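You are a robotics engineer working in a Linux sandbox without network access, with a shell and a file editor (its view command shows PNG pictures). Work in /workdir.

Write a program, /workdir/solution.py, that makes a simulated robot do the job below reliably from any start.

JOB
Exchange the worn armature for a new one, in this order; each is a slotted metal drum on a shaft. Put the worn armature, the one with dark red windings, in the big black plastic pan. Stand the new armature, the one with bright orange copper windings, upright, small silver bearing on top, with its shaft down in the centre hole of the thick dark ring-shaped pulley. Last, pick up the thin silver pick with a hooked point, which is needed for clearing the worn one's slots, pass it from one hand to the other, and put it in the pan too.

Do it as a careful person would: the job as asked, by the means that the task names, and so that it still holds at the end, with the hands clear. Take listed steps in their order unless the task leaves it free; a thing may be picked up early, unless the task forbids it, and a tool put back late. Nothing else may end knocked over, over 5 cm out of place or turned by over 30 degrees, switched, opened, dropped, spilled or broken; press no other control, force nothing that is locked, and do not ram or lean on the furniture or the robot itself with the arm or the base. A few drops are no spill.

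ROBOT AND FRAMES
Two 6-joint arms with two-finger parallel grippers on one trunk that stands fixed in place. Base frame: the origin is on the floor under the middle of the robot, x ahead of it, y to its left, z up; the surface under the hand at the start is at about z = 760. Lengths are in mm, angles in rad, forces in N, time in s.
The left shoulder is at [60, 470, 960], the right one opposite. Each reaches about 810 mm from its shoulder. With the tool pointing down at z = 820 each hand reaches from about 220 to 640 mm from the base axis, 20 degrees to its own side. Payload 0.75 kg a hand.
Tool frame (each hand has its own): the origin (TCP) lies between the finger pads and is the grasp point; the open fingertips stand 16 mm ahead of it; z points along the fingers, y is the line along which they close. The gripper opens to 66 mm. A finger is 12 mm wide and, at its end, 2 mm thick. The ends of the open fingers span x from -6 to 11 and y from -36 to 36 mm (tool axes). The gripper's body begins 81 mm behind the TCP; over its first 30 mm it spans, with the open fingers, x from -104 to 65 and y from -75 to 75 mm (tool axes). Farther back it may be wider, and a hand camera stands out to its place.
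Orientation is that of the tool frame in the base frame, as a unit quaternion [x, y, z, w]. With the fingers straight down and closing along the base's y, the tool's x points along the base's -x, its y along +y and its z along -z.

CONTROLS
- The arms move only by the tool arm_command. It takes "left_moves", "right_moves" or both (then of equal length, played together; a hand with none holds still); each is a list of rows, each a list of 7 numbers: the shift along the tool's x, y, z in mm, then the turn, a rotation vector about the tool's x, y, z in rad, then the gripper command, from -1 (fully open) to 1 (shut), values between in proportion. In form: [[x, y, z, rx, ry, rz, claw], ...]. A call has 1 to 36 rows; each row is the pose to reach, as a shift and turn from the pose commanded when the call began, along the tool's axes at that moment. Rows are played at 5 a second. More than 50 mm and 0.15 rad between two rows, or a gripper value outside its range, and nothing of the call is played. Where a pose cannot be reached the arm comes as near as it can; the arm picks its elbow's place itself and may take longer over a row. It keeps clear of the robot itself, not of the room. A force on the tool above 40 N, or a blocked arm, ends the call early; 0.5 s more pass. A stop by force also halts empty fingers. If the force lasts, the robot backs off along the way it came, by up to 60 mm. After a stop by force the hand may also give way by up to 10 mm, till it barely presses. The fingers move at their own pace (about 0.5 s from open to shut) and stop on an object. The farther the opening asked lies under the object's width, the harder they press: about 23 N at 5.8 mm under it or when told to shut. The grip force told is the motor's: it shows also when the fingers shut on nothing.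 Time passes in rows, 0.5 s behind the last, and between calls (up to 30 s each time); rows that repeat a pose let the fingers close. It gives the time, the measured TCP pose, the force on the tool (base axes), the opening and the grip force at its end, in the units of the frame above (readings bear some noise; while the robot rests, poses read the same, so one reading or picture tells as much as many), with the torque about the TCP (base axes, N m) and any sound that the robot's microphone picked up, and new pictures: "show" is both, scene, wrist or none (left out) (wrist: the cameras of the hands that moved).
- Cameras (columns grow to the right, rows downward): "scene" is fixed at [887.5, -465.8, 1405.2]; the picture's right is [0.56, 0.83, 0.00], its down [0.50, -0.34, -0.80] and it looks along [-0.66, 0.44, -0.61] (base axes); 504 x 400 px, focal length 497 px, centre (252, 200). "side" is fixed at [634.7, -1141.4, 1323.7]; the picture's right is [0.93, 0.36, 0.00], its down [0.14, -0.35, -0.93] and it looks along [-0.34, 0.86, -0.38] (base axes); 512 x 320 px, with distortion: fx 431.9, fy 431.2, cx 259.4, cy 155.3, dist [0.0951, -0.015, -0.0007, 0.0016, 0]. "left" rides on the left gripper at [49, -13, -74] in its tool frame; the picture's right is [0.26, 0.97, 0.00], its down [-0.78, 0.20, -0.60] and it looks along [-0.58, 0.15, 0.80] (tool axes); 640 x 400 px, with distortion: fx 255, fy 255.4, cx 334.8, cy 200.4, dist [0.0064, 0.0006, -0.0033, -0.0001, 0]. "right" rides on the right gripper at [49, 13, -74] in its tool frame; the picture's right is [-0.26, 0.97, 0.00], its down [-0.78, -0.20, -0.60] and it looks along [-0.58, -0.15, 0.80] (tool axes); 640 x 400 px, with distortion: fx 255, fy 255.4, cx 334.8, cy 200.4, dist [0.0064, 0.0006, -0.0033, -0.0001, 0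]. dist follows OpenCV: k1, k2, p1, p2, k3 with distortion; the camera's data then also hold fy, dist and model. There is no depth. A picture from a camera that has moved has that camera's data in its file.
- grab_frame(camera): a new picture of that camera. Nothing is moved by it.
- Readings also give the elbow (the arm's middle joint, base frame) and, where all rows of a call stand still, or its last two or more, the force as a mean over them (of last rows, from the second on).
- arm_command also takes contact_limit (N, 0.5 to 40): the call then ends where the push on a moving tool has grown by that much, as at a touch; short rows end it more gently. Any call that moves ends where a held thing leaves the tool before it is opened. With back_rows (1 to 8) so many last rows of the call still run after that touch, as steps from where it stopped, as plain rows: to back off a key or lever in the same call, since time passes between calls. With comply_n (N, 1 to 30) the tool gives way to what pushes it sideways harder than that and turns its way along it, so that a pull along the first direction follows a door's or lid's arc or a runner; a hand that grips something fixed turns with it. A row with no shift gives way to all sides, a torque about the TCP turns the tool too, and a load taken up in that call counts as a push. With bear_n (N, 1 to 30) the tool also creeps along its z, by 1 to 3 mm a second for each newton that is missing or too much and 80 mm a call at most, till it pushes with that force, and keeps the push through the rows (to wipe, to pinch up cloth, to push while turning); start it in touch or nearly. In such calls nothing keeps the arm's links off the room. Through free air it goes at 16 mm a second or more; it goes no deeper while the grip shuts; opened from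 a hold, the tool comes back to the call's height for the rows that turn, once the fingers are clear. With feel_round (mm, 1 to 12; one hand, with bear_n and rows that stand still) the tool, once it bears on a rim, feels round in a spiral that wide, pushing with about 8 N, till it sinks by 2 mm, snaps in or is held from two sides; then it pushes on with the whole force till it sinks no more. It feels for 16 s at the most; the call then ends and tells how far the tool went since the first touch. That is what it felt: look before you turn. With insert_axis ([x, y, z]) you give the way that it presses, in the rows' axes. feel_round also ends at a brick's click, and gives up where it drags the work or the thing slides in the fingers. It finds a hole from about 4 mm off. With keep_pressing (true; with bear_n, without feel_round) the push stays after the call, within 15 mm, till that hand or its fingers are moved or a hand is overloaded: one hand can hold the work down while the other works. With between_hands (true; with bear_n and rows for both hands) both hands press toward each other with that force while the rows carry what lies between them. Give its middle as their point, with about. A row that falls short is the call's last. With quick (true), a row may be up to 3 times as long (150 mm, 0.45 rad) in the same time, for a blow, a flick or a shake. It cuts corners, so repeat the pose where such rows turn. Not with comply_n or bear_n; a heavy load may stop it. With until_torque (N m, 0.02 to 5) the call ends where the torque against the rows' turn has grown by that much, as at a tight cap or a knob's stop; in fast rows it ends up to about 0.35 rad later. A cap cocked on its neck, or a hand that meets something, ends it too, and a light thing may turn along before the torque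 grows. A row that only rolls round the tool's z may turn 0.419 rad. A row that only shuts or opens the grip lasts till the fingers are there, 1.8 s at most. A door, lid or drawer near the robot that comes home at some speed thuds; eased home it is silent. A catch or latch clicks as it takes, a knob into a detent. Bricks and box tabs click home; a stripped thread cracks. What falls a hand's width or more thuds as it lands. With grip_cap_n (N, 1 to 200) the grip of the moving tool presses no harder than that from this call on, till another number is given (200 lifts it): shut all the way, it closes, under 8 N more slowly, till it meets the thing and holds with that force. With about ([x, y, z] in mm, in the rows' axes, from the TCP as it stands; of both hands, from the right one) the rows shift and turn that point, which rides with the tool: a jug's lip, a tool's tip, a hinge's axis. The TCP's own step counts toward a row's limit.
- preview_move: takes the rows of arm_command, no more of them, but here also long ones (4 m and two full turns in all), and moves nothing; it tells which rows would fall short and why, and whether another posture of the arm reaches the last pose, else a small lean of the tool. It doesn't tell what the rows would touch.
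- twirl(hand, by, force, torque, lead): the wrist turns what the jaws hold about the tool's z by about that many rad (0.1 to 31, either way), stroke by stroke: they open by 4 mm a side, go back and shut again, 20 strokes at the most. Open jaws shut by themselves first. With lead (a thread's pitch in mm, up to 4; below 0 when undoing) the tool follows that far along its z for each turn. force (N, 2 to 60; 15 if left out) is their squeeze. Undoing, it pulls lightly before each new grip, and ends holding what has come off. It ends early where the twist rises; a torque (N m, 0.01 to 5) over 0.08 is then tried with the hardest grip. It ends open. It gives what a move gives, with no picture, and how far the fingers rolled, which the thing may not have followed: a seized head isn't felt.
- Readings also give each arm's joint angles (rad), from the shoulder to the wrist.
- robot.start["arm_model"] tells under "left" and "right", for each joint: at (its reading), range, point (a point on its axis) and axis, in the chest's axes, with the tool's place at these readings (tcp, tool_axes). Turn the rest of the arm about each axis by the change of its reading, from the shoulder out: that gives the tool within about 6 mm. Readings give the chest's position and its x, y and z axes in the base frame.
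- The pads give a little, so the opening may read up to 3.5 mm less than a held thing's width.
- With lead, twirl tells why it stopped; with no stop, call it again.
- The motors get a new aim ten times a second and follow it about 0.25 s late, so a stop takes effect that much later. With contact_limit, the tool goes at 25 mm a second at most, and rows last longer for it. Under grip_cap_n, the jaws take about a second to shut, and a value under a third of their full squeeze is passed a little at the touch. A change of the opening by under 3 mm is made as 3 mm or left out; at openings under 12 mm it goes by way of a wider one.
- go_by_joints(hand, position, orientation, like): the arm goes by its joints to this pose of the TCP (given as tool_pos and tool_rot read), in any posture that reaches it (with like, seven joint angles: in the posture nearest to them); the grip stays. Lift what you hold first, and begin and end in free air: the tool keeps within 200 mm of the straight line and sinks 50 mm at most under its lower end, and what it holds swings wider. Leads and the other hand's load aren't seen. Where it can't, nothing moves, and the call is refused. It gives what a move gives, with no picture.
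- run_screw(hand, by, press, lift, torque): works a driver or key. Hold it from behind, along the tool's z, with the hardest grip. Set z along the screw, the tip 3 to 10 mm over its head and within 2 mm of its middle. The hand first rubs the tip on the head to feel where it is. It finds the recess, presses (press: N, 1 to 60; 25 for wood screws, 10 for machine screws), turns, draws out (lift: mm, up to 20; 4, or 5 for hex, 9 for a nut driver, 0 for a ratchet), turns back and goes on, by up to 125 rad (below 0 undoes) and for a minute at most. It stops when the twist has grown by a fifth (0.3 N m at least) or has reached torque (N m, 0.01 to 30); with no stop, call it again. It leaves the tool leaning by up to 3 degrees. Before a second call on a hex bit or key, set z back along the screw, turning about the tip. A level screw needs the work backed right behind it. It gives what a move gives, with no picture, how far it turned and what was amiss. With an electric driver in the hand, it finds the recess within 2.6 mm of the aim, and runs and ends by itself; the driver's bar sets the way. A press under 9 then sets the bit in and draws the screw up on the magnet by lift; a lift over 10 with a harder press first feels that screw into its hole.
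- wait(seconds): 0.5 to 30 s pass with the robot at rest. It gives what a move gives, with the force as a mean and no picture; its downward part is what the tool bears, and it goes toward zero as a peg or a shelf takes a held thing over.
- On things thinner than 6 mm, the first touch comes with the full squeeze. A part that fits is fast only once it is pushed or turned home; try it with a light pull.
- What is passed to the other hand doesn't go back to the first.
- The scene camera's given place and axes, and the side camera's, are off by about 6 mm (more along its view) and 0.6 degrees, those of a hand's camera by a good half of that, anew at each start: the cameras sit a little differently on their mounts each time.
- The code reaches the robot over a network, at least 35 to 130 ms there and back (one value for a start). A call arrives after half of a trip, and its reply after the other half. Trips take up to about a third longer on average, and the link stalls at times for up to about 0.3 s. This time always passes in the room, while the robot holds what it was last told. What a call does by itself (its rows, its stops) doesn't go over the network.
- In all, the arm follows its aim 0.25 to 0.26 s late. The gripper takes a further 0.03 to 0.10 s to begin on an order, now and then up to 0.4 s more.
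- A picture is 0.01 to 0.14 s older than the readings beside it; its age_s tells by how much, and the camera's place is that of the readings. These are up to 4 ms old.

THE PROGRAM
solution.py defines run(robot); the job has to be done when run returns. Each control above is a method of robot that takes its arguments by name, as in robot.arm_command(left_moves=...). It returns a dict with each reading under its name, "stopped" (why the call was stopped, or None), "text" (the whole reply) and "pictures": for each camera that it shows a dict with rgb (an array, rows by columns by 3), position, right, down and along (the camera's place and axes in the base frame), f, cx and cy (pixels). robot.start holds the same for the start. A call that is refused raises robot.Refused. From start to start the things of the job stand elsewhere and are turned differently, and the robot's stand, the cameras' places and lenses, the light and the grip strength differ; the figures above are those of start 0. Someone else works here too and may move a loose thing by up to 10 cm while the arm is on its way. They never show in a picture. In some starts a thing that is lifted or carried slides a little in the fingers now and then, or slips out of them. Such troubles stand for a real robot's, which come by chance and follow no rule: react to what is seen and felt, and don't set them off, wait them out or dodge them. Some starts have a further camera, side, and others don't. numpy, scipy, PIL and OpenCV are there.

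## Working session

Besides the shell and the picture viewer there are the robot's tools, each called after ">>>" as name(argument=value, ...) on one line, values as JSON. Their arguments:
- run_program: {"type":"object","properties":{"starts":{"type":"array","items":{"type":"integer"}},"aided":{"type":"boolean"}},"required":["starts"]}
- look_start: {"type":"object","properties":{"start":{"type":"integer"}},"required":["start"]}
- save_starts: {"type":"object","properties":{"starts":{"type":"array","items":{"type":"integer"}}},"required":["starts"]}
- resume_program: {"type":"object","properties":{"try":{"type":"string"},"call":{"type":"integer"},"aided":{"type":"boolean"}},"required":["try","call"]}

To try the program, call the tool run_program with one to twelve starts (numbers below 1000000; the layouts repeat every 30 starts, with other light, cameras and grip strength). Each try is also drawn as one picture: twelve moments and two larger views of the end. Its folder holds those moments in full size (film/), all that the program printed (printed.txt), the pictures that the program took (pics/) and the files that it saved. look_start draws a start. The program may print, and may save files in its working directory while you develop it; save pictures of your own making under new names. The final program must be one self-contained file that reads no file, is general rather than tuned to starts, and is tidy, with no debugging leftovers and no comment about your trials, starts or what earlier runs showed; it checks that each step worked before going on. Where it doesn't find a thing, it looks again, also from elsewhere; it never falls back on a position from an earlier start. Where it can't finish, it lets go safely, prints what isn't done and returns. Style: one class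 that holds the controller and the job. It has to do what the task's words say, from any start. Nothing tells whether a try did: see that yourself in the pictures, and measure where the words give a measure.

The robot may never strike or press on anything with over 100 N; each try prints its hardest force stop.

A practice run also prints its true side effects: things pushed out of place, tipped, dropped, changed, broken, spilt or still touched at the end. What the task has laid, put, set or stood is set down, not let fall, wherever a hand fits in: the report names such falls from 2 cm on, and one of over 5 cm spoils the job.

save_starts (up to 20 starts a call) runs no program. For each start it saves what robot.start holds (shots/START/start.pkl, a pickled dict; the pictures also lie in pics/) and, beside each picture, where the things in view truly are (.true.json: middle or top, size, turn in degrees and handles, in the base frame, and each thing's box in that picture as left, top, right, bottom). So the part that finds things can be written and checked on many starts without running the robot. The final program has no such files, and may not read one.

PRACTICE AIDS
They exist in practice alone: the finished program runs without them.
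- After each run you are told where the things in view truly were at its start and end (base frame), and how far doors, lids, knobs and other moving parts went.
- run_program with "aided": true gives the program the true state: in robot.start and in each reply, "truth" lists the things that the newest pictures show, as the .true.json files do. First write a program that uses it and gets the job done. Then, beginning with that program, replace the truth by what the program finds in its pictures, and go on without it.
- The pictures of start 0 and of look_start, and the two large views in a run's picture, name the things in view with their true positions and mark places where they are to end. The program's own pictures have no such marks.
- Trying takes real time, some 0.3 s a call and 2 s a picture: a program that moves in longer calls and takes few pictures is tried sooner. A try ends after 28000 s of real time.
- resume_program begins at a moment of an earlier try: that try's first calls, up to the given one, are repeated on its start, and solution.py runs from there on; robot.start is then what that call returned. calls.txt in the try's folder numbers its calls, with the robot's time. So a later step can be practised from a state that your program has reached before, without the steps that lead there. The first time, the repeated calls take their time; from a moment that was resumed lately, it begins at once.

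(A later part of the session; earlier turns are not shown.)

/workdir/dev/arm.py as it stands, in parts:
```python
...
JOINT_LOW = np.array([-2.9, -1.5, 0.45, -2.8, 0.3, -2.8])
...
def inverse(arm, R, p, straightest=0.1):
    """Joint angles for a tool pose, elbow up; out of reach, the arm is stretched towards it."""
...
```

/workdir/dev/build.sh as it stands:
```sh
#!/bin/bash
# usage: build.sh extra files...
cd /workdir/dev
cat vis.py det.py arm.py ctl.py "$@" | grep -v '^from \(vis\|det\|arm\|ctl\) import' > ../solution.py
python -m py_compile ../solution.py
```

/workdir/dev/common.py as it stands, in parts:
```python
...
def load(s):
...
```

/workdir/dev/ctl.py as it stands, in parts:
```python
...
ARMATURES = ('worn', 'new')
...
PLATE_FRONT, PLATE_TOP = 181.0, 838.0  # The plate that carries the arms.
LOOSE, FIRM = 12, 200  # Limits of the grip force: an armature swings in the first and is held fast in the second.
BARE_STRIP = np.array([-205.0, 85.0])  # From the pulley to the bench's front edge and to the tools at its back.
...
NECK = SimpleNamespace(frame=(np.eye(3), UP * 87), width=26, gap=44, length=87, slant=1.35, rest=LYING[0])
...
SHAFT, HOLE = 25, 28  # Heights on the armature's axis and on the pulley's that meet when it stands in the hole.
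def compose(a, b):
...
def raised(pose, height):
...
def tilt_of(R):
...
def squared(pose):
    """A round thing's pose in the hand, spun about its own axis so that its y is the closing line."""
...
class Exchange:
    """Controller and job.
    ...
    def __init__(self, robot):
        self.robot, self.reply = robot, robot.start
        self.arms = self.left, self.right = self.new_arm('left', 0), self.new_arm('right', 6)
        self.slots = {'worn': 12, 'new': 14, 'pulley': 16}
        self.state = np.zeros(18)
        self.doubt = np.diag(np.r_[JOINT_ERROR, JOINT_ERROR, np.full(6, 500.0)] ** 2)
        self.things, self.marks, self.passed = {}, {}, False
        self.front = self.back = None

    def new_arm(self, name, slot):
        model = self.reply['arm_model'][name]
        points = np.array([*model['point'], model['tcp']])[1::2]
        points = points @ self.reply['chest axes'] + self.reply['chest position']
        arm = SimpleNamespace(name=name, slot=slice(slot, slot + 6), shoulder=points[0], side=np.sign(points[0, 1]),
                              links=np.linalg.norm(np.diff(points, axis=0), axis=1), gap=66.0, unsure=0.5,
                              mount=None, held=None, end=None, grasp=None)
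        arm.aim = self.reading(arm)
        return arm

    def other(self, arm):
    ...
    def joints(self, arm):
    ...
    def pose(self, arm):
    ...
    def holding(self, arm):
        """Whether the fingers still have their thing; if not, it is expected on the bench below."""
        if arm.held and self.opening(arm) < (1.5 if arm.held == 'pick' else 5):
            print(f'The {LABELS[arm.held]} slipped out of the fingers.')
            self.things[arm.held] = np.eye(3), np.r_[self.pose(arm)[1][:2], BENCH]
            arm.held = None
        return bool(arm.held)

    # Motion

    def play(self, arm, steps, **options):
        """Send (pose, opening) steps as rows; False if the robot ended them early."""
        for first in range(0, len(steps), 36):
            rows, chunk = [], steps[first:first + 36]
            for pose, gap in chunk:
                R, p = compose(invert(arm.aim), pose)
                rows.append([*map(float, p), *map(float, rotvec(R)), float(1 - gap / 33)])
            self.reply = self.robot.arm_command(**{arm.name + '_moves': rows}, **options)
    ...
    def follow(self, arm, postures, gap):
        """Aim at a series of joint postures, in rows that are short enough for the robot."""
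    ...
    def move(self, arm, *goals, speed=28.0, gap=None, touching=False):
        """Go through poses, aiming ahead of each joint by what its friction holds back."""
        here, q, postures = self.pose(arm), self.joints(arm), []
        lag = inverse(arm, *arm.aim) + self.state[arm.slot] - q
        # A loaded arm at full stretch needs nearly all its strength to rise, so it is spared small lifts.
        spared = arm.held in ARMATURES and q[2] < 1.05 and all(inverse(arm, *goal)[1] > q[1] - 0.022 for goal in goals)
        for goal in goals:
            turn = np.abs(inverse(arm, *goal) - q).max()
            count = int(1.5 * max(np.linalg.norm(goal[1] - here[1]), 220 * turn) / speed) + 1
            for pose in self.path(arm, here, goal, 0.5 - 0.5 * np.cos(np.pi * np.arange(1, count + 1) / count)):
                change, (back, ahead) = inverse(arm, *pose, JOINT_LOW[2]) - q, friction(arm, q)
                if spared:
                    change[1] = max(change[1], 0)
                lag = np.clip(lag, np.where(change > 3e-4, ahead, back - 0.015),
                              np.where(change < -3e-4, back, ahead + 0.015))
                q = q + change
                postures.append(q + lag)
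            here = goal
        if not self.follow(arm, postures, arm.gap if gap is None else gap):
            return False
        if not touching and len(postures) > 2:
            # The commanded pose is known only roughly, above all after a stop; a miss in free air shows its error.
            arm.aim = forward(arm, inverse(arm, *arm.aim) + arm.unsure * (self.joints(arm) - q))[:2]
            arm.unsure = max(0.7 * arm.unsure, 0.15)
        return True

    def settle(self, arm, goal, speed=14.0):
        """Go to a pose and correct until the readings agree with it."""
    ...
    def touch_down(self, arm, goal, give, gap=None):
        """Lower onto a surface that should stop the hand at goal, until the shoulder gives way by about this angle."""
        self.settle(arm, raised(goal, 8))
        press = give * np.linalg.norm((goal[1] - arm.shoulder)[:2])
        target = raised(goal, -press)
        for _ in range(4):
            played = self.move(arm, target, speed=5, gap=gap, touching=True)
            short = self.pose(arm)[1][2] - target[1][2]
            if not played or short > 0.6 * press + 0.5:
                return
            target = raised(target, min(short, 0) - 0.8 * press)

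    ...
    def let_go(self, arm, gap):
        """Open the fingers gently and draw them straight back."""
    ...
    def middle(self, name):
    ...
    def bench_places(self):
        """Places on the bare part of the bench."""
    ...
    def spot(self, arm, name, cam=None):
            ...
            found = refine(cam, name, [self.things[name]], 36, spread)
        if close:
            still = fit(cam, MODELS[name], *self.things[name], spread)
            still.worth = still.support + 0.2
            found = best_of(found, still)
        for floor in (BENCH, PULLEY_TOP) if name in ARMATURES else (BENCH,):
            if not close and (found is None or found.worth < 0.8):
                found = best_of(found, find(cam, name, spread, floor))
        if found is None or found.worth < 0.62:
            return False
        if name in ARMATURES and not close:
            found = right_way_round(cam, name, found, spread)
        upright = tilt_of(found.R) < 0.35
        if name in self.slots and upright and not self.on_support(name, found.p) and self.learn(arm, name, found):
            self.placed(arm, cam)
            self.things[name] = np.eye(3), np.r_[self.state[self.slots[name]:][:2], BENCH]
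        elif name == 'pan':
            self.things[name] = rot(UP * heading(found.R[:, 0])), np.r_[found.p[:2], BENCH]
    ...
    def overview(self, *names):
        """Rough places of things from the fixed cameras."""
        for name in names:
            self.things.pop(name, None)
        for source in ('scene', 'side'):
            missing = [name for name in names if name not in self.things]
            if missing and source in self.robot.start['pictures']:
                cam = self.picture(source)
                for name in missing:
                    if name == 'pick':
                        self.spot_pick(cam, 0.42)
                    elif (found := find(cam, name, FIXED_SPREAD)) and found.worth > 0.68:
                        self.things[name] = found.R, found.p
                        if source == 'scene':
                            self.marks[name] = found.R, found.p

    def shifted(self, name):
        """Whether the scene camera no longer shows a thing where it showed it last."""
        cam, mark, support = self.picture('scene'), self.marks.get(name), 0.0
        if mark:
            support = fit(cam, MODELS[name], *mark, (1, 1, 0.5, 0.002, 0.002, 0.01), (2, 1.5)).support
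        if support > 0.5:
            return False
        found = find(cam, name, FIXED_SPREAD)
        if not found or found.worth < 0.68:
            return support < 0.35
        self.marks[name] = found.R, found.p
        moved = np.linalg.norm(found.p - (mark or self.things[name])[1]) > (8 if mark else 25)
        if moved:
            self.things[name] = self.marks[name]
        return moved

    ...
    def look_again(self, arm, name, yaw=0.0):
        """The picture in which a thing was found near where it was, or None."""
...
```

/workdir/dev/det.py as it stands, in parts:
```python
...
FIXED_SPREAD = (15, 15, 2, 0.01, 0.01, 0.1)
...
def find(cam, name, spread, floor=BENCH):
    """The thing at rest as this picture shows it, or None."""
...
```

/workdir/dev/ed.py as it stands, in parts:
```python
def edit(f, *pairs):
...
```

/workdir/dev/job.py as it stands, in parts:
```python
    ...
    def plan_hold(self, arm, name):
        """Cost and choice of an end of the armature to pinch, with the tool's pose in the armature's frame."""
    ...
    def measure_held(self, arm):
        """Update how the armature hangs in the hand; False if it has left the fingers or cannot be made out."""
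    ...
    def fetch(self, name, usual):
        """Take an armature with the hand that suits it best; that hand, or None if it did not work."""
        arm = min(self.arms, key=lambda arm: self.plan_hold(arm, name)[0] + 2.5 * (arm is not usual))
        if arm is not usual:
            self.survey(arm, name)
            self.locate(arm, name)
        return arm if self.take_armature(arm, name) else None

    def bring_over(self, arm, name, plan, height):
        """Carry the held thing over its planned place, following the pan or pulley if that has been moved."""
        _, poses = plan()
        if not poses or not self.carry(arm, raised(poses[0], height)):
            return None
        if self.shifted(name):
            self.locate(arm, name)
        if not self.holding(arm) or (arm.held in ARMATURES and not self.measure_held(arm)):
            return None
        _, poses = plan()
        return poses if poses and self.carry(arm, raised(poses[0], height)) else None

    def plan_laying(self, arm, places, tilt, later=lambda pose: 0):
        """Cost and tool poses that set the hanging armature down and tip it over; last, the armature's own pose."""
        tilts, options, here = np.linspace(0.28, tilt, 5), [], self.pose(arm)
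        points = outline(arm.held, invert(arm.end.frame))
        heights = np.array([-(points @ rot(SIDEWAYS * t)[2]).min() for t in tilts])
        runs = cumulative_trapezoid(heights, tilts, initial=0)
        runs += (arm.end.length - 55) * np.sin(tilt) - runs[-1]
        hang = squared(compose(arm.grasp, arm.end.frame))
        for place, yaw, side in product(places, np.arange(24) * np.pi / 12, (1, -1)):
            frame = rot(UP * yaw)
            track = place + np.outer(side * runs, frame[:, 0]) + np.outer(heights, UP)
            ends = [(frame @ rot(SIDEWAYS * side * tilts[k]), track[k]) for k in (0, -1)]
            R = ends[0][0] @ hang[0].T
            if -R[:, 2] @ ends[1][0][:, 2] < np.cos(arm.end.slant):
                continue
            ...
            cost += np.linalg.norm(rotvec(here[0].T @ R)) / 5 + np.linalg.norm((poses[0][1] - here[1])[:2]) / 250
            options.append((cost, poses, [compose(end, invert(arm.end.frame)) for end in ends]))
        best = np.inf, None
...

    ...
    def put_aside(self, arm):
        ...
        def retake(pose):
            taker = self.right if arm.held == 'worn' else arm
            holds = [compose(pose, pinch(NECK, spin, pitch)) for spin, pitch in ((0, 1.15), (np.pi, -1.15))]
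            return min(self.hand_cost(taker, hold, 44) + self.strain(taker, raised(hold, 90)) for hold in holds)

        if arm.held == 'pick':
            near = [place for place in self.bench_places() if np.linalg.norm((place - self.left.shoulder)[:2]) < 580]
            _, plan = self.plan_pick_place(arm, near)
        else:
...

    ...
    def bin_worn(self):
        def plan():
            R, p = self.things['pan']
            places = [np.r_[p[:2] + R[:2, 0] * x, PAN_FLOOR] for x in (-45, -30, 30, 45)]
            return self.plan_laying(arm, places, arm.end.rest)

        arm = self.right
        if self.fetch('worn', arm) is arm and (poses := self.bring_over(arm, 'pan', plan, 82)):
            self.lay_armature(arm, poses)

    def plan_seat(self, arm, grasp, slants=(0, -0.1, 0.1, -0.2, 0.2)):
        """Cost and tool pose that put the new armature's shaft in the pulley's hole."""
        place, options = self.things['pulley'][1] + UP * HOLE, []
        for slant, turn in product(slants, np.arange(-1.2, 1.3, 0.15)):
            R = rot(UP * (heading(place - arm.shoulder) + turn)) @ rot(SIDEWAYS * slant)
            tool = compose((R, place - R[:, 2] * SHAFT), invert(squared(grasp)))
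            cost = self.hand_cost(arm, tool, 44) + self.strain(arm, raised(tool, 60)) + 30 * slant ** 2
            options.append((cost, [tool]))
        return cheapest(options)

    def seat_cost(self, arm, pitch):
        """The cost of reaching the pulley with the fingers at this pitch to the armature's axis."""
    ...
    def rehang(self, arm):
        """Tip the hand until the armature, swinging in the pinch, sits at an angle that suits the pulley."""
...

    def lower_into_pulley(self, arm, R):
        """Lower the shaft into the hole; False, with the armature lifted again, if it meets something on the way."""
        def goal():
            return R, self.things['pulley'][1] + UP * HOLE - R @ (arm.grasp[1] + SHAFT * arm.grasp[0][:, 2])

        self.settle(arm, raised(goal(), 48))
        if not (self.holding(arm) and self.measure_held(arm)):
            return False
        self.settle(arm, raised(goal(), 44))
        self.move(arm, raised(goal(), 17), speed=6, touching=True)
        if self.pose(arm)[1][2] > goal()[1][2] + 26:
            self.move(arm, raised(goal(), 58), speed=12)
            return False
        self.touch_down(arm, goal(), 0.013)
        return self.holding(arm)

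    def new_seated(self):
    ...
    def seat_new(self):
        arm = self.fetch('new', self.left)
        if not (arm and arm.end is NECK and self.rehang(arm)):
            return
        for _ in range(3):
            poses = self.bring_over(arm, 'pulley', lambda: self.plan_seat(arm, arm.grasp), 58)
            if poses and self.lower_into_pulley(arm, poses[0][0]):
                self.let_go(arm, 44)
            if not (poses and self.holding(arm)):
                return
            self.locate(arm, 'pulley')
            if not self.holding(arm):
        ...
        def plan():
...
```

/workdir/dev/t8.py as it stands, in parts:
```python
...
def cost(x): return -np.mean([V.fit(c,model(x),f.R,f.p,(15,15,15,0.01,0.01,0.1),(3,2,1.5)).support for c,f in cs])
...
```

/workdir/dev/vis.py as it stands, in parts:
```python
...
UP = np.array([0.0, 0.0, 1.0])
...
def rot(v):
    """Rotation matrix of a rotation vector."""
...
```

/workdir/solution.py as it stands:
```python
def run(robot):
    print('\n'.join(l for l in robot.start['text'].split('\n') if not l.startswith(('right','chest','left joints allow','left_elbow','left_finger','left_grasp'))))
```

>>> resume_program(try="028_start305", call=72)

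```text
start 305: the program ran to its end; ended at 128 s after 0 calls; force stops 0; side effects: spare armature is still touched; spare armature does not stay where it was left; picture: runs/034_start305/film.png
truly, at the start (base frame, mm): armature middle [428.0, -242.0, 815.0], turned -179.0 degrees; drain pan middle [339.0, -415.0, 789.0], turned -153.0 degrees; new armature middle [414.0, 25.0, 815.0], turned -8.0 degrees; pulley bore top [420.0, -100.0, 763.0], turned -90.0 degrees; hook pick middle [291.0, -86.0, 764.0], turned 153.0 degrees; armature bearing middle [428.0, -242.0, 859.0], turned to -0.0 degrees (shut 0.0, open 360.0); scorched slot wedge middle [461.0, -252.0, 829.0], turned -179.0 degrees; screwdriver middle [670.0, -351.0, 778.0], turned 17.0 degrees
truly, at the end (base frame, mm): armature middle [307.0, -432.0, 801.0], turned -161.0 degrees; drain pan middle [339.0, -415.0, 789.0], turned -153.0 degrees; new armature middle [420.0, -103.0, 845.0], turned -55.0 degrees; pulley bore top [420.0, -100.0, 763.0], turned -90.0 degrees; hook pick middle [291.0, -86.0, 764.0], turned 153.0 degrees; new armature bearing middle [418.0, -100.0, 889.0], turned to 0.0 degrees (shut 0.0, open 360.0); pulley middle [420.0, -100.0, 778.0], turned -90.0 degrees; pulley bearing middle [420.0, -100.0, 781.0], turned to -0.0 degrees (shut 0.0, open 360.0); scorched slot wedge middle [307.0, -421.0, 836.0], turned -161.0 degrees; slot wedge middle [323.0, -416.0, 828.0], turned -161.0 degrees; scorched slot wedge middle [330.0, -441.0, 829.0], turned -161.0 degrees; slot wedge middle [304.0, -407.0, 825.0], turned -161.0 degrees; armature bearing middle [289.0, -463.0, 827.0], turned to -0.1 degrees (shut 0.0, open 360.0); slot wedge middle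 [294.0, -406.0, 820.0], turned -161.0 degrees; socket wrench middle [534.0, -50.0, 768.0], turned 4.0 degrees; compressor shaft middle [576.0, 54.0, 878.0], turned to -0.0 degrees (shut 0.0, open 360.0)
truly, parts that move: armature bearing turns from 0 (shut) to 360 (open) degrees: -0 at the start, -0.1 to -0 on the way, -0.1 at the end; new armature bearing turns from 0 (shut) to 360 (open) degrees: 0 at the start, 0 to 0 on the way, 0 at the end; pulley bearing turns from 0 (shut) to 360 (open) degrees: -0 at the start, -0 to -0 on the way, -0 at the end; compressor shaft turns from 0 (shut) to 360 (open) degrees: -0 at the start, -0 to -0 on the way, -0 at the end
t: 127.7
left_tool_pos: [421.0, -92.2, 885.1]
left_tool_rot: [0.308, 0.854, -0.139, 0.395]
left_ft_force: [0.7, -2.8, 2.7]
left_ft_torque: [0.37, 0.11, 0.36]
left_joint angles: [1.089, 0.766, 0.0, 1.218, -0.763, 0.45, 0.974]
stops so far: 1, the hardest at 40 N
```

>>> resume_program(try="028_start305", call=73)

```text
start 305: the program ran to its end; ended at 129 s after 0 calls; force stops 1, the hardest at 40 N; side effects: spare armature is still touched; spare armature does not stay where it was left; picture: runs/035_start305/film.png
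truly, at the start (base frame, mm): armature middle [428.0, -242.0, 815.0], turned -179.0 degrees; drain pan middle [339.0, -415.0, 789.0], turned -153.0 degrees; new armature middle [414.0, 25.0, 815.0], turned -8.0 degrees; pulley bore top [420.0, -100.0, 763.0], turned -90.0 degrees; hook pick middle [291.0, -86.0, 764.0], turned 153.0 degrees; armature bearing middle [428.0, -242.0, 859.0], turned to -0.0 degrees (shut 0.0, open 360.0); scorched slot wedge middle [461.0, -252.0, 829.0], turned -179.0 degrees; screwdriver middle [670.0, -351.0, 778.0], turned 17.0 degrees
truly, at the end (base frame, mm): armature middle [307.0, -432.0, 801.0], turned -161.0 degrees; drain pan middle [339.0, -415.0, 789.0], turned -153.0 degrees; new armature middle [415.0, -97.0, 844.0], turned -55.0 degrees; pulley bore top [420.0, -100.0, 763.0], turned -90.0 degrees; hook pick middle [291.0, -86.0, 764.0], turned 153.0 degrees; new armature bearing middle [415.0, -97.0, 888.0], turned to 0.0 degrees (shut 0.0, open 360.0); pulley middle [420.0, -100.0, 778.0], turned -90.0 degrees; pulley bearing middle [420.0, -100.0, 781.0], turned to -0.0 degrees (shut 0.0, open 360.0); scorched slot wedge middle [307.0, -421.0, 836.0], turned -161.0 degrees; slot wedge middle [323.0, -416.0, 828.0], turned -161.0 degrees; scorched slot wedge middle [330.0, -441.0, 829.0], turned -161.0 degrees; slot wedge middle [304.0, -407.0, 825.0], turned -161.0 degrees; armature bearing middle [289.0, -463.0, 827.0], turned to -0.1 degrees (shut 0.0, open 360.0); slot wedge middle [294.0, -406.0, 820.0], turned -161.0 degrees; socket wrench middle [534.0, -50.0, 768.0], turned 4.0 degrees; compressor shaft middle [576.0, 54.0, 878.0], turned to -0.0 degrees (shut 0.0, open 360.0)
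truly, parts that move: armature bearing turns from 0 (shut) to 360 (open) degrees: -0 at the start, -0.1 to -0 on the way, -0.1 at the end; new armature bearing turns from 0 (shut) to 360 (open) degrees: 0 at the start, 0 to 0 on the way, 0 at the end; pulley bearing turns from 0 (shut) to 360 (open) degrees: -0 at the start, -0 to -0 on the way, -0 at the end; compressor shaft turns from 0 (shut) to 360 (open) degrees: -0 at the start, -0 to -0 on the way, -0 at the end
t: 129.4
left_tool_pos: [416.4, -88.6, 884.4]
left_tool_rot: [0.316, 0.865, -0.122, 0.369]
left_ft_force: [-0.6, 0.0, 1.5]
left_ft_torque: [0.26, 0.1, 0.21]
left_joint angles: [1.091, 0.766, 0.0, 1.185, -0.623, 0.525, 0.829]
stops so far: 2, the hardest at 40 N
stopped in row 6 (left hand): the force on the tool passed its limit at 40 N (the readings are from after the stop); the commanded pose is now the measured one
```

```bash
cd /workdir/dev; cat > x_lift.py <<'E'
import pickle
MODEL=%s
def run(robot):
    st=dict(robot.start); st['arm_model']=MODEL
    class R:
        start=st
        def __getattr__(_,n): return getattr(robot,n)
    ex=Exchange(R()); arm=ex.left; arm.held='new'; arm.gap=0
    def show(t):
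        with np.printoptions(precision=3,suppress=True,linewidth=200):
            print(t,'q',ex.joints(arm)[1:3],'lag',(inverse(arm,*arm.aim)-ex.joints(arm))[1:3],'z %%.0f'%%ex.pose(arm)[1][2],'F',np.int32(ex.reply['left_ft_force']),'|%%.0f|'%%np.linalg.norm(ex.reply['left_ft_force']),'STOP' if ex.reply['stopped'] else '')
    show('start')
    q=ex.joints(arm)
    for k in range(4):
        q=q+[0,0,-0.02,0,0,0]; ex.follow(arm,[q],0); show('elbow')
    for k in range(14):
        q=q+[0,-0.008,0,0,0,0]
        if not ex.follow(arm,[q],0): show('shoulder'); break
        show('shoulder')
E
python - <<'E'
from common import *
d,_=load(0)
m=json.loads(json.dumps(d['arm_model'],default=lambda a:np.asarray(a).tolist()))
open('x_lift_.py','w').write(open('x_lift.py').read()%repr(m))
for s in range(30):
    try: d,T=load(s)
    except Exception: continue
    f=lambda n,y:int(np.hypot(T[n]['centre'][0]-60,T[n]['centre'][1]-y)) if n in T else -1
    print(s,(f('pulley',470),f('new armature',470),f('new armature',-470)),end='; ')
E
./build.sh job.py x_lift_.py
```

```text
0 (553, 310, 828); 1 (516, 376, 767); 2 (662, 469, 625); 3 (586, 355, 819); 4 (516, 377, 773); 5 (674, 568, 608); 6 (586, 435, 781); 7 (516, 422, 834); 8 (662, 463, 701); 9 (662, 517, 729); 10 (586, 357, 818); 11 (592, 444, 680); 12 (662, 492, 568); 13 (586, 448, 734); 14 (516, 317, 796); 15 (592, 389, 803); 16 (586, 398, 823); 17 (516, 350, 692); 18 (592, 398, 719); 19 (586, 370, 846); 20 (674, 476, 716); 21 (662, 472, 664); 22 (586, 350, 794); 23 (586, 407, 727); 24 (553, 444, 768); 25 (586, 360, 802); 26 (662, 519, 611); 27 (516, 329, 822); 28 (586, 357, 856); 29 (516, 312, 896); 
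```

>>> resume_program(try="028_start305", call=72)

```text
start 305: the program ran to its end; ended at 143 s after 16 calls; force stops 1, the hardest at 40 N; side effects: spare armature is still touched; spare armature does not stay where it was left; picture: runs/036_start305/film.png
truly, at the start (base frame, mm): armature middle [428.0, -242.0, 815.0], turned -179.0 degrees; drain pan middle [339.0, -415.0, 789.0], turned -153.0 degrees; new armature middle [414.0, 25.0, 815.0], turned -8.0 degrees; pulley bore top [420.0, -100.0, 763.0], turned -90.0 degrees; hook pick middle [291.0, -86.0, 764.0], turned 153.0 degrees; armature bearing middle [428.0, -242.0, 859.0], turned to -0.0 degrees (shut 0.0, open 360.0); scorched slot wedge middle [461.0, -252.0, 829.0], turned -179.0 degrees; screwdriver middle [670.0, -351.0, 778.0], turned 17.0 degrees
truly, at the end (base frame, mm): armature middle [307.0, -432.0, 801.0], turned -161.0 degrees; drain pan middle [339.0, -415.0, 789.0], turned -153.0 degrees; new armature middle [429.0, -122.0, 879.0], turned -55.0 degrees; pulley bore top [420.0, -100.0, 763.0], turned -90.0 degrees; hook pick middle [291.0, -86.0, 764.0], turned 153.0 degrees; new armature bearing middle [425.0, -116.0, 923.0], turned to 0.0 degrees (shut 0.0, open 360.0); scorched slot wedge middle [307.0, -421.0, 836.0], turned -161.0 degrees; pulley middle [420.0, -100.0, 778.0], turned -90.0 degrees; pulley bearing middle [420.0, -100.0, 781.0], turned to -0.0 degrees (shut 0.0, open 360.0); slot wedge middle [323.0, -416.0, 828.0], turned -161.0 degrees; scorched slot wedge middle [330.0, -441.0, 829.0], turned -161.0 degrees; slot wedge middle [304.0, -407.0, 825.0], turned -161.0 degrees; armature bearing middle [289.0, -463.0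, 827.0], turned to -0.1 degrees (shut 0.0, open 360.0); slot wedge middle [294.0, -406.0, 820.0], turned -161.0 degrees; socket wrench middle [534.0, -50.0, 768.0], turned 4.0 degrees; compressor shaft middle [576.0, 54.0, 878.0], turned to -0.0 degrees (shut 0.0, open 360.0)
truly, parts that move: armature bearing turns from 0 (shut) to 360 (open) degrees: -0 at the start, -0.1 to -0 on the way, -0.1 at the end; new armature bearing turns from 0 (shut) to 360 (open) degrees: 0 at the start, 0 to 0 on the way, 0 at the end; pulley bearing turns from 0 (shut) to 360 (open) degrees: -0 at the start, -0 to -0 on the way, -0 at the end; compressor shaft turns from 0 (shut) to 360 (open) degrees: -0 at the start, -0 to -0 on the way, -0 at the end
start q [0.962 1.021] lag [0. 0.] z 885 F [ 0 -2  2] |4| 
elbow q [0.962 1.015] lag [ 0.    -0.014] z 888 F [-9 20 -1] |22| 
elbow q [0.964 0.992] lag [-0.003 -0.011] z 896 F [-6 16  0] |18| 
elbow q [0.964 0.971] lag [-0.002 -0.01 ] z 904 F [-8 21 -1] |23| 
elbow q [0.966 0.95 ] lag [-0.004 -0.009] z 911 F [-9 20 -2] |23| 
shoulder q [0.966 0.947] lag [-0.012 -0.006] z 913 F [-6 18 -3] |20| 
shoulder q [0.967 0.944] lag [-0.021 -0.003] z 913 F [-4 10 -5] |12| 
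shoulder q [0.966 0.945] lag [-0.028 -0.004] z 914 F [ 2 -3 -5] |7| 
shoulder q [0.966 0.945] lag [-0.036 -0.004] z 913 F [ 0 -2 -7] |8| 
shoulder q [0.966 0.943] lag [-0.044 -0.002] z 914 F [ 3 -9 -9] |14| 
shoulder q [0.966 0.942] lag [-0.052 -0.001] z 914 F [  7 -14  -9] |19| 
shoulder q [0.965 0.942] lag [-0.059 -0.001] z 915 F [  6  -9 -13] |17| 
shoulder q [0.963 0.943] lag [-0.066 -0.002] z 916 F [  7 -13 -16] |22| 
shoulder q [0.963 0.944] lag [-0.073 -0.003] z 916 F [ 13 -26 -15] |33| 
shoulder q [0.963 0.942] lag [-0.081 -0.001] z 917 F [ 11 -23 -18] |32| 
shoulder q [0.961 0.943] lag [-0.087 -0.002] z 917 F [ 12 -22 -19] |33| 
shoulder q [0.96  0.942] lag [0. 0.] z 918 F [-3 10 -1] |11| STOP
```

```bash
cd /workdir/dev; python - <<'E'
s=open('x_lift_.py').read()
i=s.index("    q=ex.joints(arm)\n")
s=s[:i]+'''    q=ex.joints(arm); R0=ex.pose(arm)[0]
    q=q+[0,0,-0.06,0,0,0]; ex.follow(arm,[q],0); show('elbow')
    for k in range(3):
        qs=[q+np.array([0,-0.015,-0.005,0,0.015,0])*(i+1) for i in range(6)]; q=qs[-1]
        ok=ex.follow(arm,qs,0); show('both')
        if not ok: break
'''
open('x_lift2.py','w').write(s)
E
./build.sh job.py x_lift2.py; grep -h "shifted pulley" /workdir/runs/0{15,22,24,27}*/trace.txt | grep -c NOTE; grep -c "shifted pulley" /workdir/runs/0{15,22,24,27}*/trace.txt | awk -F: '{s+=$2} END{print s}'
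```

```text
0
48
```

>>> resume_program(try="028_start305", call=72)

```text
start 305: the program ran to its end; ended at 132 s after 3 calls; force stops 1, the hardest at 40 N; side effects: spare armature is still touched; spare armature does not stay where it was left; picture: runs/037_start305/film.png
truly, at the start (base frame, mm): armature middle [428.0, -242.0, 815.0], turned -179.0 degrees; drain pan middle [339.0, -415.0, 789.0], turned -153.0 degrees; new armature middle [414.0, 25.0, 815.0], turned -8.0 degrees; pulley bore top [420.0, -100.0, 763.0], turned -90.0 degrees; hook pick middle [291.0, -86.0, 764.0], turned 153.0 degrees; armature bearing middle [428.0, -242.0, 859.0], turned to -0.0 degrees (shut 0.0, open 360.0); scorched slot wedge middle [461.0, -252.0, 829.0], turned -179.0 degrees; screwdriver middle [670.0, -351.0, 778.0], turned 17.0 degrees
truly, at the end (base frame, mm): armature middle [307.0, -432.0, 801.0], turned -161.0 degrees; drain pan middle [339.0, -415.0, 789.0], turned -153.0 degrees; new armature middle [435.0, -102.0, 871.0], turned -51.0 degrees; pulley bore top [420.0, -100.0, 763.0], turned -90.0 degrees; hook pick middle [291.0, -86.0, 764.0], turned 153.0 degrees; new armature bearing middle [432.0, -99.0, 915.0], turned to 0.0 degrees (shut 0.0, open 360.0); pulley middle [420.0, -100.0, 778.0], turned -90.0 degrees; scorched slot wedge middle [307.0, -421.0, 836.0], turned -161.0 degrees; pulley bearing middle [420.0, -100.0, 781.0], turned to -0.0 degrees (shut 0.0, open 360.0); slot wedge middle [323.0, -416.0, 828.0], turned -161.0 degrees; scorched slot wedge middle [330.0, -441.0, 829.0], turned -161.0 degrees; slot wedge middle [304.0, -407.0, 825.0], turned -161.0 degrees; armature bearing middle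 [289.0, -463.0, 827.0], turned to -0.1 degrees (shut 0.0, open 360.0); slot wedge middle [294.0, -406.0, 820.0], turned -161.0 degrees; socket wrench middle [534.0, -50.0, 768.0], turned 4.0 degrees; compressor shaft middle [576.0, 54.0, 878.0], turned to -0.0 degrees (shut 0.0, open 360.0)
truly, parts that move: armature bearing turns from 0 (shut) to 360 (open) degrees: -0 at the start, -0.1 to -0 on the way, -0.1 at the end; new armature bearing turns from 0 (shut) to 360 (open) degrees: 0 at the start, 0 to 0 on the way, 0 at the end; pulley bearing turns from 0 (shut) to 360 (open) degrees: -0 at the start, -0 to -0 on the way, -0 at the end; compressor shaft turns from 0 (shut) to 360 (open) degrees: -0 at the start, -0 to -0 on the way, -0 at the end
start q [0.962 1.021] lag [0. 0.] z 885 F [ 0 -2  2] |4| 
elbow q [0.964 0.971] lag [-0.002 -0.01 ] z 904 F [-3  9  0] |11| 
both q [0.963 0.945] lag [-0.091 -0.014] z 909 F [ 13 -23 -21] |34| 
both q [0.962 0.934] lag [0. 0.] z 911 F [ 1 -4  0] |4| STOP
```

```bash
cd /workdir/dev; cat > lifts.py <<'E'
import glob,re,sys,numpy as np
rows=[]
for run in sorted(sum([glob.glob('/workdir/runs/%s*'%r) for r in sys.argv[1:]],[])):
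    try: L=open(run+'/trace.txt').read().split('\n')
    except Exception: continue
    for i,l in enumerate(L):
        if ' grip ' in l and '36 30 26' in l:
            for m in L[i+1:i+4]:
                g=re.search(r'move (\w) \[\s*(\S+)\s+(\S+)\s+(\S+)\s*\] err \[\s*(\S+)\s+(\S+)\s+(\S+)\s*\].*F \[\s*(\S+)\s+(\S+)\s+(\S+)\s*\].*bend (\S+)',m)
                if g:
                    v=[float(x) for x in g.groups()[1:]]; s=1 if g[1]=='l' else -1
                    rows.append((np.hypot(v[0]-60,v[1]-470*s),run.split('start')[1],g[1],v[5],np.linalg.norm(v[6:9]),v[9],'HALT' in m)); break
rows.sort(reverse=True)
for r in rows[:40]: print('lever %.0f start %s %s dz %.1f F %.0f bend %.2f %s'%r)
print(len(rows))
E
python lifts.py 015 022 024 027 029; python - <<'E'
from common import *
for s in range(30):
    d,T=load(s); c=T['armature']['centre']; print(s,int(np.hypot(c[0]-60,c[1]+470)),int(np.hypot(c[0]-60,c[1]-470)),end='; ')
print(); print(d['arm_model']['left'])
E
```

```text
lever 634 start 56 l dz -1.6 F 15 bend 0.95 False
lever 607 start 27 r dz 1.6 F 14 bend 1.07 False
lever 606 start 207 r dz -1.8 F 14 bend 1.07 False
lever 594 start 29 r dz 2.7 F 15 bend 1.15 False
lever 593 start 209 r dz -0.7 F 16 bend 1.03 False
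lever 587 start 40 r dz -3.5 F 16 bend 1.08 False
lever 580 start 206 l dz -2.0 F 15 bend 0.99 False
lever 579 start 33 r dz -2.4 F 14 bend 1.11 False
lever 577 start 17 r dz 0.1 F 15 bend 1.14 False
lever 576 start 47 r dz -2.6 F 15 bend 1.14 False
lever 575 start 197 r dz -2.0 F 14 bend 1.15 False
lever 574 start 31 r dz -1.2 F 15 bend 1.15 False
lever 570 start 35 l dz -2.2 F 15 bend 1.13 False
lever 570 start 305 l dz -2.6 F 16 bend 1.31 False
lever 566 start 37 r dz -1.7 F 14 bend 1.09 False
lever 565 start 53 r dz -0.9 F 13 bend 1.09 False
lever 565 start 203 r dz -3.7 F 15 bend 1.08 False
lever 561 start 34 r dz 10.6 F 1 bend 1.10 True
lever 561 start 34 r dz 0.3 F 14 bend 1.11 False
lever 557 start 16 r dz -0.0 F 13 bend 1.13 False
lever 557 start 196 r dz -0.6 F 14 bend 1.13 False
lever 555 start 46 r dz -1.9 F 15 bend 1.14 False
lever 554 start 28 r dz 1.1 F 14 bend 1.15 False
lever 554 start 208 r dz -1.2 F 13 bend 1.14 False
lever 551 start 25 r dz 0.5 F 14 bend 1.16 False
lever 551 start 205 r dz -1.5 F 14 bend 1.16 False
lever 545 start 38 r dz -1.3 F 15 bend 1.08 False
lever 545 start 36 r dz -2.5 F 13 bend 1.07 False
lever 536 start 43 r dz -2.3 F 15 bend 1.14 False
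lever 534 start 202 r dz -1.3 F 15 bend 1.14 False
lever 533 start 44 r dz -3.0 F 15 bend 1.15 False
lever 533 start 202 r dz -2.2 F 15 bend 1.16 False
lever 532 start 22 r dz -0.4 F 15 bend 1.15 False
lever 531 start 14 r dz 0.0 F 15 bend 1.17 False
lever 524 start 201 r dz -2.5 F 15 bend 1.20 False
lever 523 start 19 r dz -0.1 F 14 bend 1.20 False
lever 523 start 56 l dz 0.1 F 15 bend 1.48 False
lever 523 start 51 r dz -3.1 F 15 bend 1.21 False
lever 522 start 206 r dz -3.8 F 14 bend 1.21 False
lever 522 start 56 r dz -3.1 F 15 bend 1.22 False
102
0 517 658; 1 568 620; 2 481 745; 3 579 719; 4 560 646; 5 432 801; 6 538 634; 7 561 578; 8 543 778; 9 394 764; 10 583 692; 11 403 658; 12 488 755; 13 535 750; 14 529 545; 15 455 652; 16 556 701; 17 568 620; 18 459 657; 19 522 639; 20 448 792; 21 516 766; 22 521 671; 23 557 715; 24 514 654; 25 547 659; 26 516 768; 27 607 629; 28 553 648; 29 586 628; 
{'at': [0.68783, 0.05568, 0.0, 1.40796, -0.00087, 1.69053, 0.68609], 'range': [[-3.05433, 3.05433], [-1.81514, 1.22173], [0.0, 0.0], [0.03491, 3.10669], [-3.05433, 3.05433], [-1.8326, 2.19911], [-3.05433, 3.05433]], 'point': [[60.0, 470.0, -48.0], [60.0, 470.0, 0.0], [60.0, 470.0, 0.0], [118.8, 421.7, 296.2], [272.5, 295.4, 317.6], [349.3, 232.3, 328.3], [348.4, 233.2, 223.6]], 'axis': [[0.0, 0.0, -1.0], [0.6348, 0.7727, 0.0], [0.0, 0.0, 0.0], [0.6348, 0.7727, 0.0], [-0.7682, 0.6312, -0.107], [0.6347, 0.7727, 0.0009], [0.009, -0.0086, 0.9999]], 'slides': [False, False, False, False, False, False, False], 'tcp': [347.6, 234.0, 128.6], 'tool_axes': [[-1.0, 0.0007, 0.0082], [0.0008, 1.0, 0.0086], [-0.0082, 0.0086, -0.9999]]}
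```

```bash
cd /workdir/dev; cat ed.py; cat x_events.py; grep -n "def inverse" -A12 arm.py; grep -n "^class\|^    def " ctl.py | tr '\n' ';' | cut -c1-1500
```

```text
def edit(f, *pairs):
    s=open(f).read()
    for a,b in pairs:
        assert s.count(a)==1,(f,a,s.count(a))
        s=s.replace(a,b)
    open(f,'w').write(s)
_P=Probe
class Probe(_P):
    fired=None
    def once(s,key):
        s.fired=s.fired or set()
        if key in s.fired: return False
        s.fired.add(key); s.log('EVENT',key); return True
    def measure_offered(s,g,t):
        if s.rng.random()<2 and s.once('left loses pick'):
            s.grip(g,20,20); s.grip(g,0,0)
        return super().measure_offered(g,t)
    def bring_over(s,arm,name,plan,height):
        if arm.held=='pick' and s.once('right loses pick'):
            R,p=s.pose(arm); s.move(arm,(R,p+[s.rng.uniform(0,50),-s.rng.uniform(0,90),0])); s.grip(arm,20,20); s.grip(arm,0,0)
        if name=='pulley' and s.mode==0 and s.once('pulley pushed'):
            r=s.right; P=s.things['pulley'][1]; a=s.rng.uniform(-2.0,-1.0) if s.rng.random()<0.5 else s.rng.uniform(2.2,3.6)
            d=np.array([np.cos(a),np.sin(a),0]); tool=leaning(heading(P-r.shoulder),0.35)
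            f=P-d*72+UP*22
            s.travel(r,(tool,f-tool@PINCH),gap=0); s.move(r,(tool,f+d*80-tool@PINCH),speed=14); s.move(r,(tool,f+d*70+UP*120-tool@PINCH)); s.park(r)
        return super().bring_over(arm,name,plan,height)
    def lower_into_pulley(s,arm,R):
        if s.mode==1 and s.once('wrong hole'):
            a=s.rng.uniform(0,6.28); Q,P=s.things['pulley']; s.things['pulley']=Q,P+28*np.array([np.cos(a),np.sin(a),0])
        return super().lower_into_pulley(arm,R)
def experiment(s):
    s.rng=np.random.default_rng(int(abs(s.reply['left_tool_pos'][0])*10)); s.mode=int(s.rng.integers(2)); s.run()
29:def inverse(arm, R, p, straightest=0.1):
30-    """Joint angles for a tool pose, elbow up; out of reach, the arm is stretched towards it."""
31-    upper, fore, hand = arm.links
32-    wrist = p - R[:, 2] * hand - arm.shoulder
33-    bend = np.arccos(np.clip((wrist @ wrist - upper ** 2 - fore ** 2) / (2 * upper * fore), -1, np.cos(straightest)))
34-    waist = np.arctan2(wrist[1], wrist[0])
35-    lift = np.arctan2(np.hypot(*wrist[:2]), wrist[2]) - np.arctan2(fore * np.sin(bend), upper + fore * np.cos(bend))
36-    W = (rot(UP * waist) @ rot(SIDEWAYS * (lift + bend))).T @ R
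37-    return np.array([waist, lift, bend, np.arctan2(W[1, 2], W[0, 2]), np.arccos(np.clip(W[2, 2], -1, 1)),
38-                     np.arctan2(W[2, 1], -W[2, 0])])
39-
40-
41-def friction(arm, q):
98:class Exchange:;105:    def __init__(self, robot):;114:    def new_arm(self, name, slot):;124:    def other(self, arm):;129:    def reading(self, arm):;133:    def joints(self, arm):;136:    def pose(self, arm):;139:    def opening(self, arm):;142:    def holding(self, arm):;152:    def play(self, arm, steps, **options):;167:    def follow(self, arm, postures, gap):;178:    def path(arm, start, goal, shares):;183:    def move(self, arm, *goals, speed=28.0, gap=None, touching=False):;209:    def settle(self, arm, goal, speed=14.0):;215:    def ease(self, arm):;220:    def grip(self, arm, *gaps):;223:    def squeeze(self, arm, force):;226:    def touch_down(self, arm, goal, give, gap=None):;238:    def travel(self, arm, goal, level=935.0, gap=None):;247:    def carry(self, arm, goal):;262:    def let_go(self, arm, gap):;270:    def park(self, arm):;278:    def strain(arm, pose):;287:    def clearance(self, points, ignore=()):;302:    def hand_cost(self, arm, pose, gap, ignore=()):;315:    def middle(self, name):;319:    def in_pan(self, points, margin=0.0):;323:    def bench_places(self):;330:    def calibrate_camera(self, arm):;343:    def picture(self, source):;346:    def own_view(self, arm):;353:    def view(self, arm):;360:    def placed(self, arm, cam):;365:    def learn(self, arm, name, found):;387:    def on_support(self, name, place):;392:    def spot(self, arm, name, cam=None):;425:    def spot_pick(self, cam, needed):;443:    def overview(self, *names):;459:    de
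```

```bash
cd /workdir/dev; mkdir -p old2; cp vis.py det.py arm.py ctl.py job.py old2/; python - <<'E'
from ed import edit
edit('arm.py',
('''def inverse(arm, R, p, straightest=0.1):
    """Joint angles for a tool pose, elbow up; out of reach, the arm is stretched towards it."""
''','''def inverse(arm, R, p, straightest=0.1, least_lift=-np.inf):
    """Joint angles for a tool pose, elbow up; out of reach, the arm is stretched towards it.

    Where the shoulder would have to go back beyond least_lift, the elbow alone gives the height.
    """
'''),
('''    W = (rot(UP * waist)''','''    if lift < least_lift:
        slope = np.arccos(np.clip((wrist[2] - upper * np.cos(least_lift)) / fore, -1, 1))
        lift, bend = least_lift, max(slope - least_lift, straightest)
    W = (rot(UP * waist)'''),
('''def friction(arm, q):''','''def lever(arm, place):
    return np.linalg.norm((place - arm.shoulder)[:2])


def friction(arm, q):'''))
edit('ctl.py',
('''LOOSE, FIRM =''','''LIFT_REACH = 645.0  # Farther from its shoulder, an arm can hold and lower an armature but hardly raise it.
LOOSE, FIRM ='''),
('''        self.things, self.marks, self.passed = {}, {}, False
''','''        self.things, self.marks = {}, {}
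        self.pulley_tried = self.passed = False
'''),
('''    # Motion
''','''    def overloaded(self, arm):
        return arm.held in ARMATURES and lever(arm, self.pose(arm)[1]) > LIFT_REACH

    # Motion
'''),
('''        # A loaded arm at full stretch needs nearly all its strength to rise, so it is spared small lifts.
        spared = arm.held in ARMATURES and q[2] < 1.05 and all(inverse(arm, *goal)[1] > q[1] - 0.022 for goal in goals)
''','''        # An overloaded shoulder leaves small lifts to the elbow.
        spared = self.overloaded(arm) and all(inverse(arm, *goal)[1] > q[1] - 0.06 for goal in goals)
'''),
('''                change, (back, ahead) = inverse(arm, *pose, JOINT_LOW[2]) - q, friction(arm, q)
                if spared:
                    change[1] = max(change[1], 0)
''','''                change = inverse(arm, *pose, JOINT_LOW[2], q[1] if spared else -np.inf) - q
                back, ahead = friction(arm, q)
'''),
('''        press = give * np.linalg.norm((goal[1] - arm.shoulder)[:2])
''','''        press = give * lever(arm, goal[1])
'''),
('''    def spot(self, arm, name, cam=None):''','''    def credible(self, name, found, least):
        """Whether a fit is good enough to act on; the pulley has look-alikes among the tools behind it."""
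        if found is None or (name == 'pulley' and self.back and found.p[0] > self.back + 30):
            return False
        return found.worth > least

    def spot(self, arm, name, cam=None):'''),
('''        if found is None or found.worth < 0.62:
''','''        if not self.credible(name, found, 0.62):
'''),
('''                    elif (found := find(cam, name, FIXED_SPREAD)) and found.worth > 0.68:
''','''                    elif self.credible(name, found := find(cam, name, FIXED_SPREAD), 0.68):
'''),
('''        if not found or found.worth < 0.68:
''','''        if not self.credible(name, found, 0.68):
'''))
edit('job.py',
('''        arm = min(self.arms, key=lambda arm: self.plan_hold(arm, name)[0] + 2.5 * (arm is not usual))
''','''        def cost(arm):
            excess = max(lever(arm, self.middle(name)) + 30 - LIFT_REACH, 0)
            return self.plan_hold(arm, name)[0] + (excess / 20) ** 2 + 2.5 * (arm is not usual)

        arm = min(self.arms, key=cost)
'''),
('''        if self.shifted(name):
''','''        if self.shifted(name) and not self.overloaded(arm):
'''),
('''        hang = squared(compose(arm.grasp, arm.end.frame))
''','''        hang = squared(compose(arm.grasp, arm.end.frame))
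        least_lift = self.joints(arm)[1] if self.overloaded(arm) else -np.inf
'''),
('''            options.append((cost, poses, [compose(end''','''            cost += 100 * max(least_lift - inverse(arm, *raised(poses[0], 60))[1], 0)
            options.append((cost, poses, [compose(end'''),
('''            taker = self.right if arm.held == 'worn' else arm
            holds =''','''            holds ='''),
('''        if arm.held == 'pick':
            near = [place for place in self.bench_places() if np.linalg.norm((place - self.left.shoulder)[:2]) < 580]
''','''        taker = self.right if arm.held == 'worn' else self.other(arm) if self.overloaded(arm) else arm
        if arm.held == 'pick':
            near = [place for place in self.bench_places() if lever(self.left, place) < 580]
'''),
('''    def lower_into_pulley(self, arm, R):
        """Lower the shaft into the hole; False, with the armature lifted again, if it meets something on the way."""
        def goal():
            return R, self.things['pulley'][1] + UP * HOLE - R @ (arm.grasp[1] + SHAFT * arm.grasp[0][:, 2])

        self.settle(arm, raised(goal(), 48))
        if not (self.holding(arm) and self.measure_held(arm)):
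            return False
        self.settle(arm, raised(goal(), 44))
        self.move(arm, raised(goal(), 17), speed=6, touching=True)
        if self.pose(arm)[1][2] > goal()[1][2] + 26:
            self.move(arm, raised(goal(), 58), speed=12)
            return False
        self.touch_down(arm, goal(), 0.013)
        return self.holding(arm)
''','''    def seat_pose(self, arm, R):
        """The tool pose with this orientation at which the held armature's shaft is down in the pulley's hole."""
        return R, self.things['pulley'][1] + UP * HOLE - R @ (arm.grasp[1] + SHAFT * arm.grasp[0][:, 2])

    def lower_into_pulley(self, arm, R):
        """Lower the shaft into the hole; False, with the armature lifted again, if it meets something on the way."""
        def height():
            return self.pose(arm)[1][2] - goal[1][2]

        self.settle(arm, raised(self.seat_pose(arm, R), 52))
        if not (self.holding(arm) and self.measure_held(arm)):
            return False
        goal = self.seat_pose(arm, R)
        self.settle(arm, raised(goal, 44))
        self.move(arm, raised(goal, 17), speed=6, touching=True)
        if (stalled := height()) > 26:
            self.move(arm, raised(goal, 7), speed=6, touching=True)
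            if height() > min(stalled - 6.5, 26):
                self.move(arm, raised(goal, 55), speed=12)
                return False
        self.touch_down(arm, goal, 0.013)
        return self.holding(arm)
'''),
('''        arm = self.fetch('new', self.left)
        if not (arm and arm.end is NECK and self.rehang(arm)):
            return
        for _ in range(3):
            poses = self.bring_over(arm, 'pulley', lambda: self.plan_seat(arm, arm.grasp), 58)
            if poses and self.lower_into_pulley(arm, poses[0][0]):
                self.let_go(arm, 44)
            if not (poses and self.holding(arm)):
                return
''','''        def plan():
            R, p = self.pose(arm)
            below = self.seat_pose(arm, R)
            if tilt_of(R @ arm.grasp[0]) < 0.22 and np.linalg.norm((below[1] - p)[:2]) < 25:
                return 0, [below]
            return self.plan_seat(arm, arm.grasp)

        if self.pulley_tried:
            self.look_again(self.left, 'pulley')
        arm = self.fetch('new', self.left)
        if not (arm and arm.end is NECK and self.rehang(arm)):
            return
        self.pulley_tried = True
        for _ in range(3):
            poses = self.bring_over(arm, 'pulley', plan, 72)
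            if poses and self.lower_into_pulley(arm, poses[0][0]):
                self.let_go(arm, 44)
            if not (poses and self.holding(arm)) or self.overloaded(arm):
                return
'''))
E
sed -i "s/for _n in \[n for n in vars(Exchange) if \(.*\)and n!='new_arm'\]/for _n in [n for n in vars(Exchange) if \1 and n not in ('new_arm','seat_cost','seat_pose')]/" probe.py; grep -n "for _n in" probe.py; ./build.sh job.py probe.py; awk 'length>120' vis.py det.py arm.py ctl.py job.py
```

```text
71:for _n in [n for n in vars(Exchange) if n.split('_')[0] in ('bin','seat','take','pass','lay','carry','touch','let','overview','survey','locate','put','rehang','draw','lower','worn','new','bring') and n not in ('new_arm','seat_cost','seat_pose')]: _wrap(_n)
```

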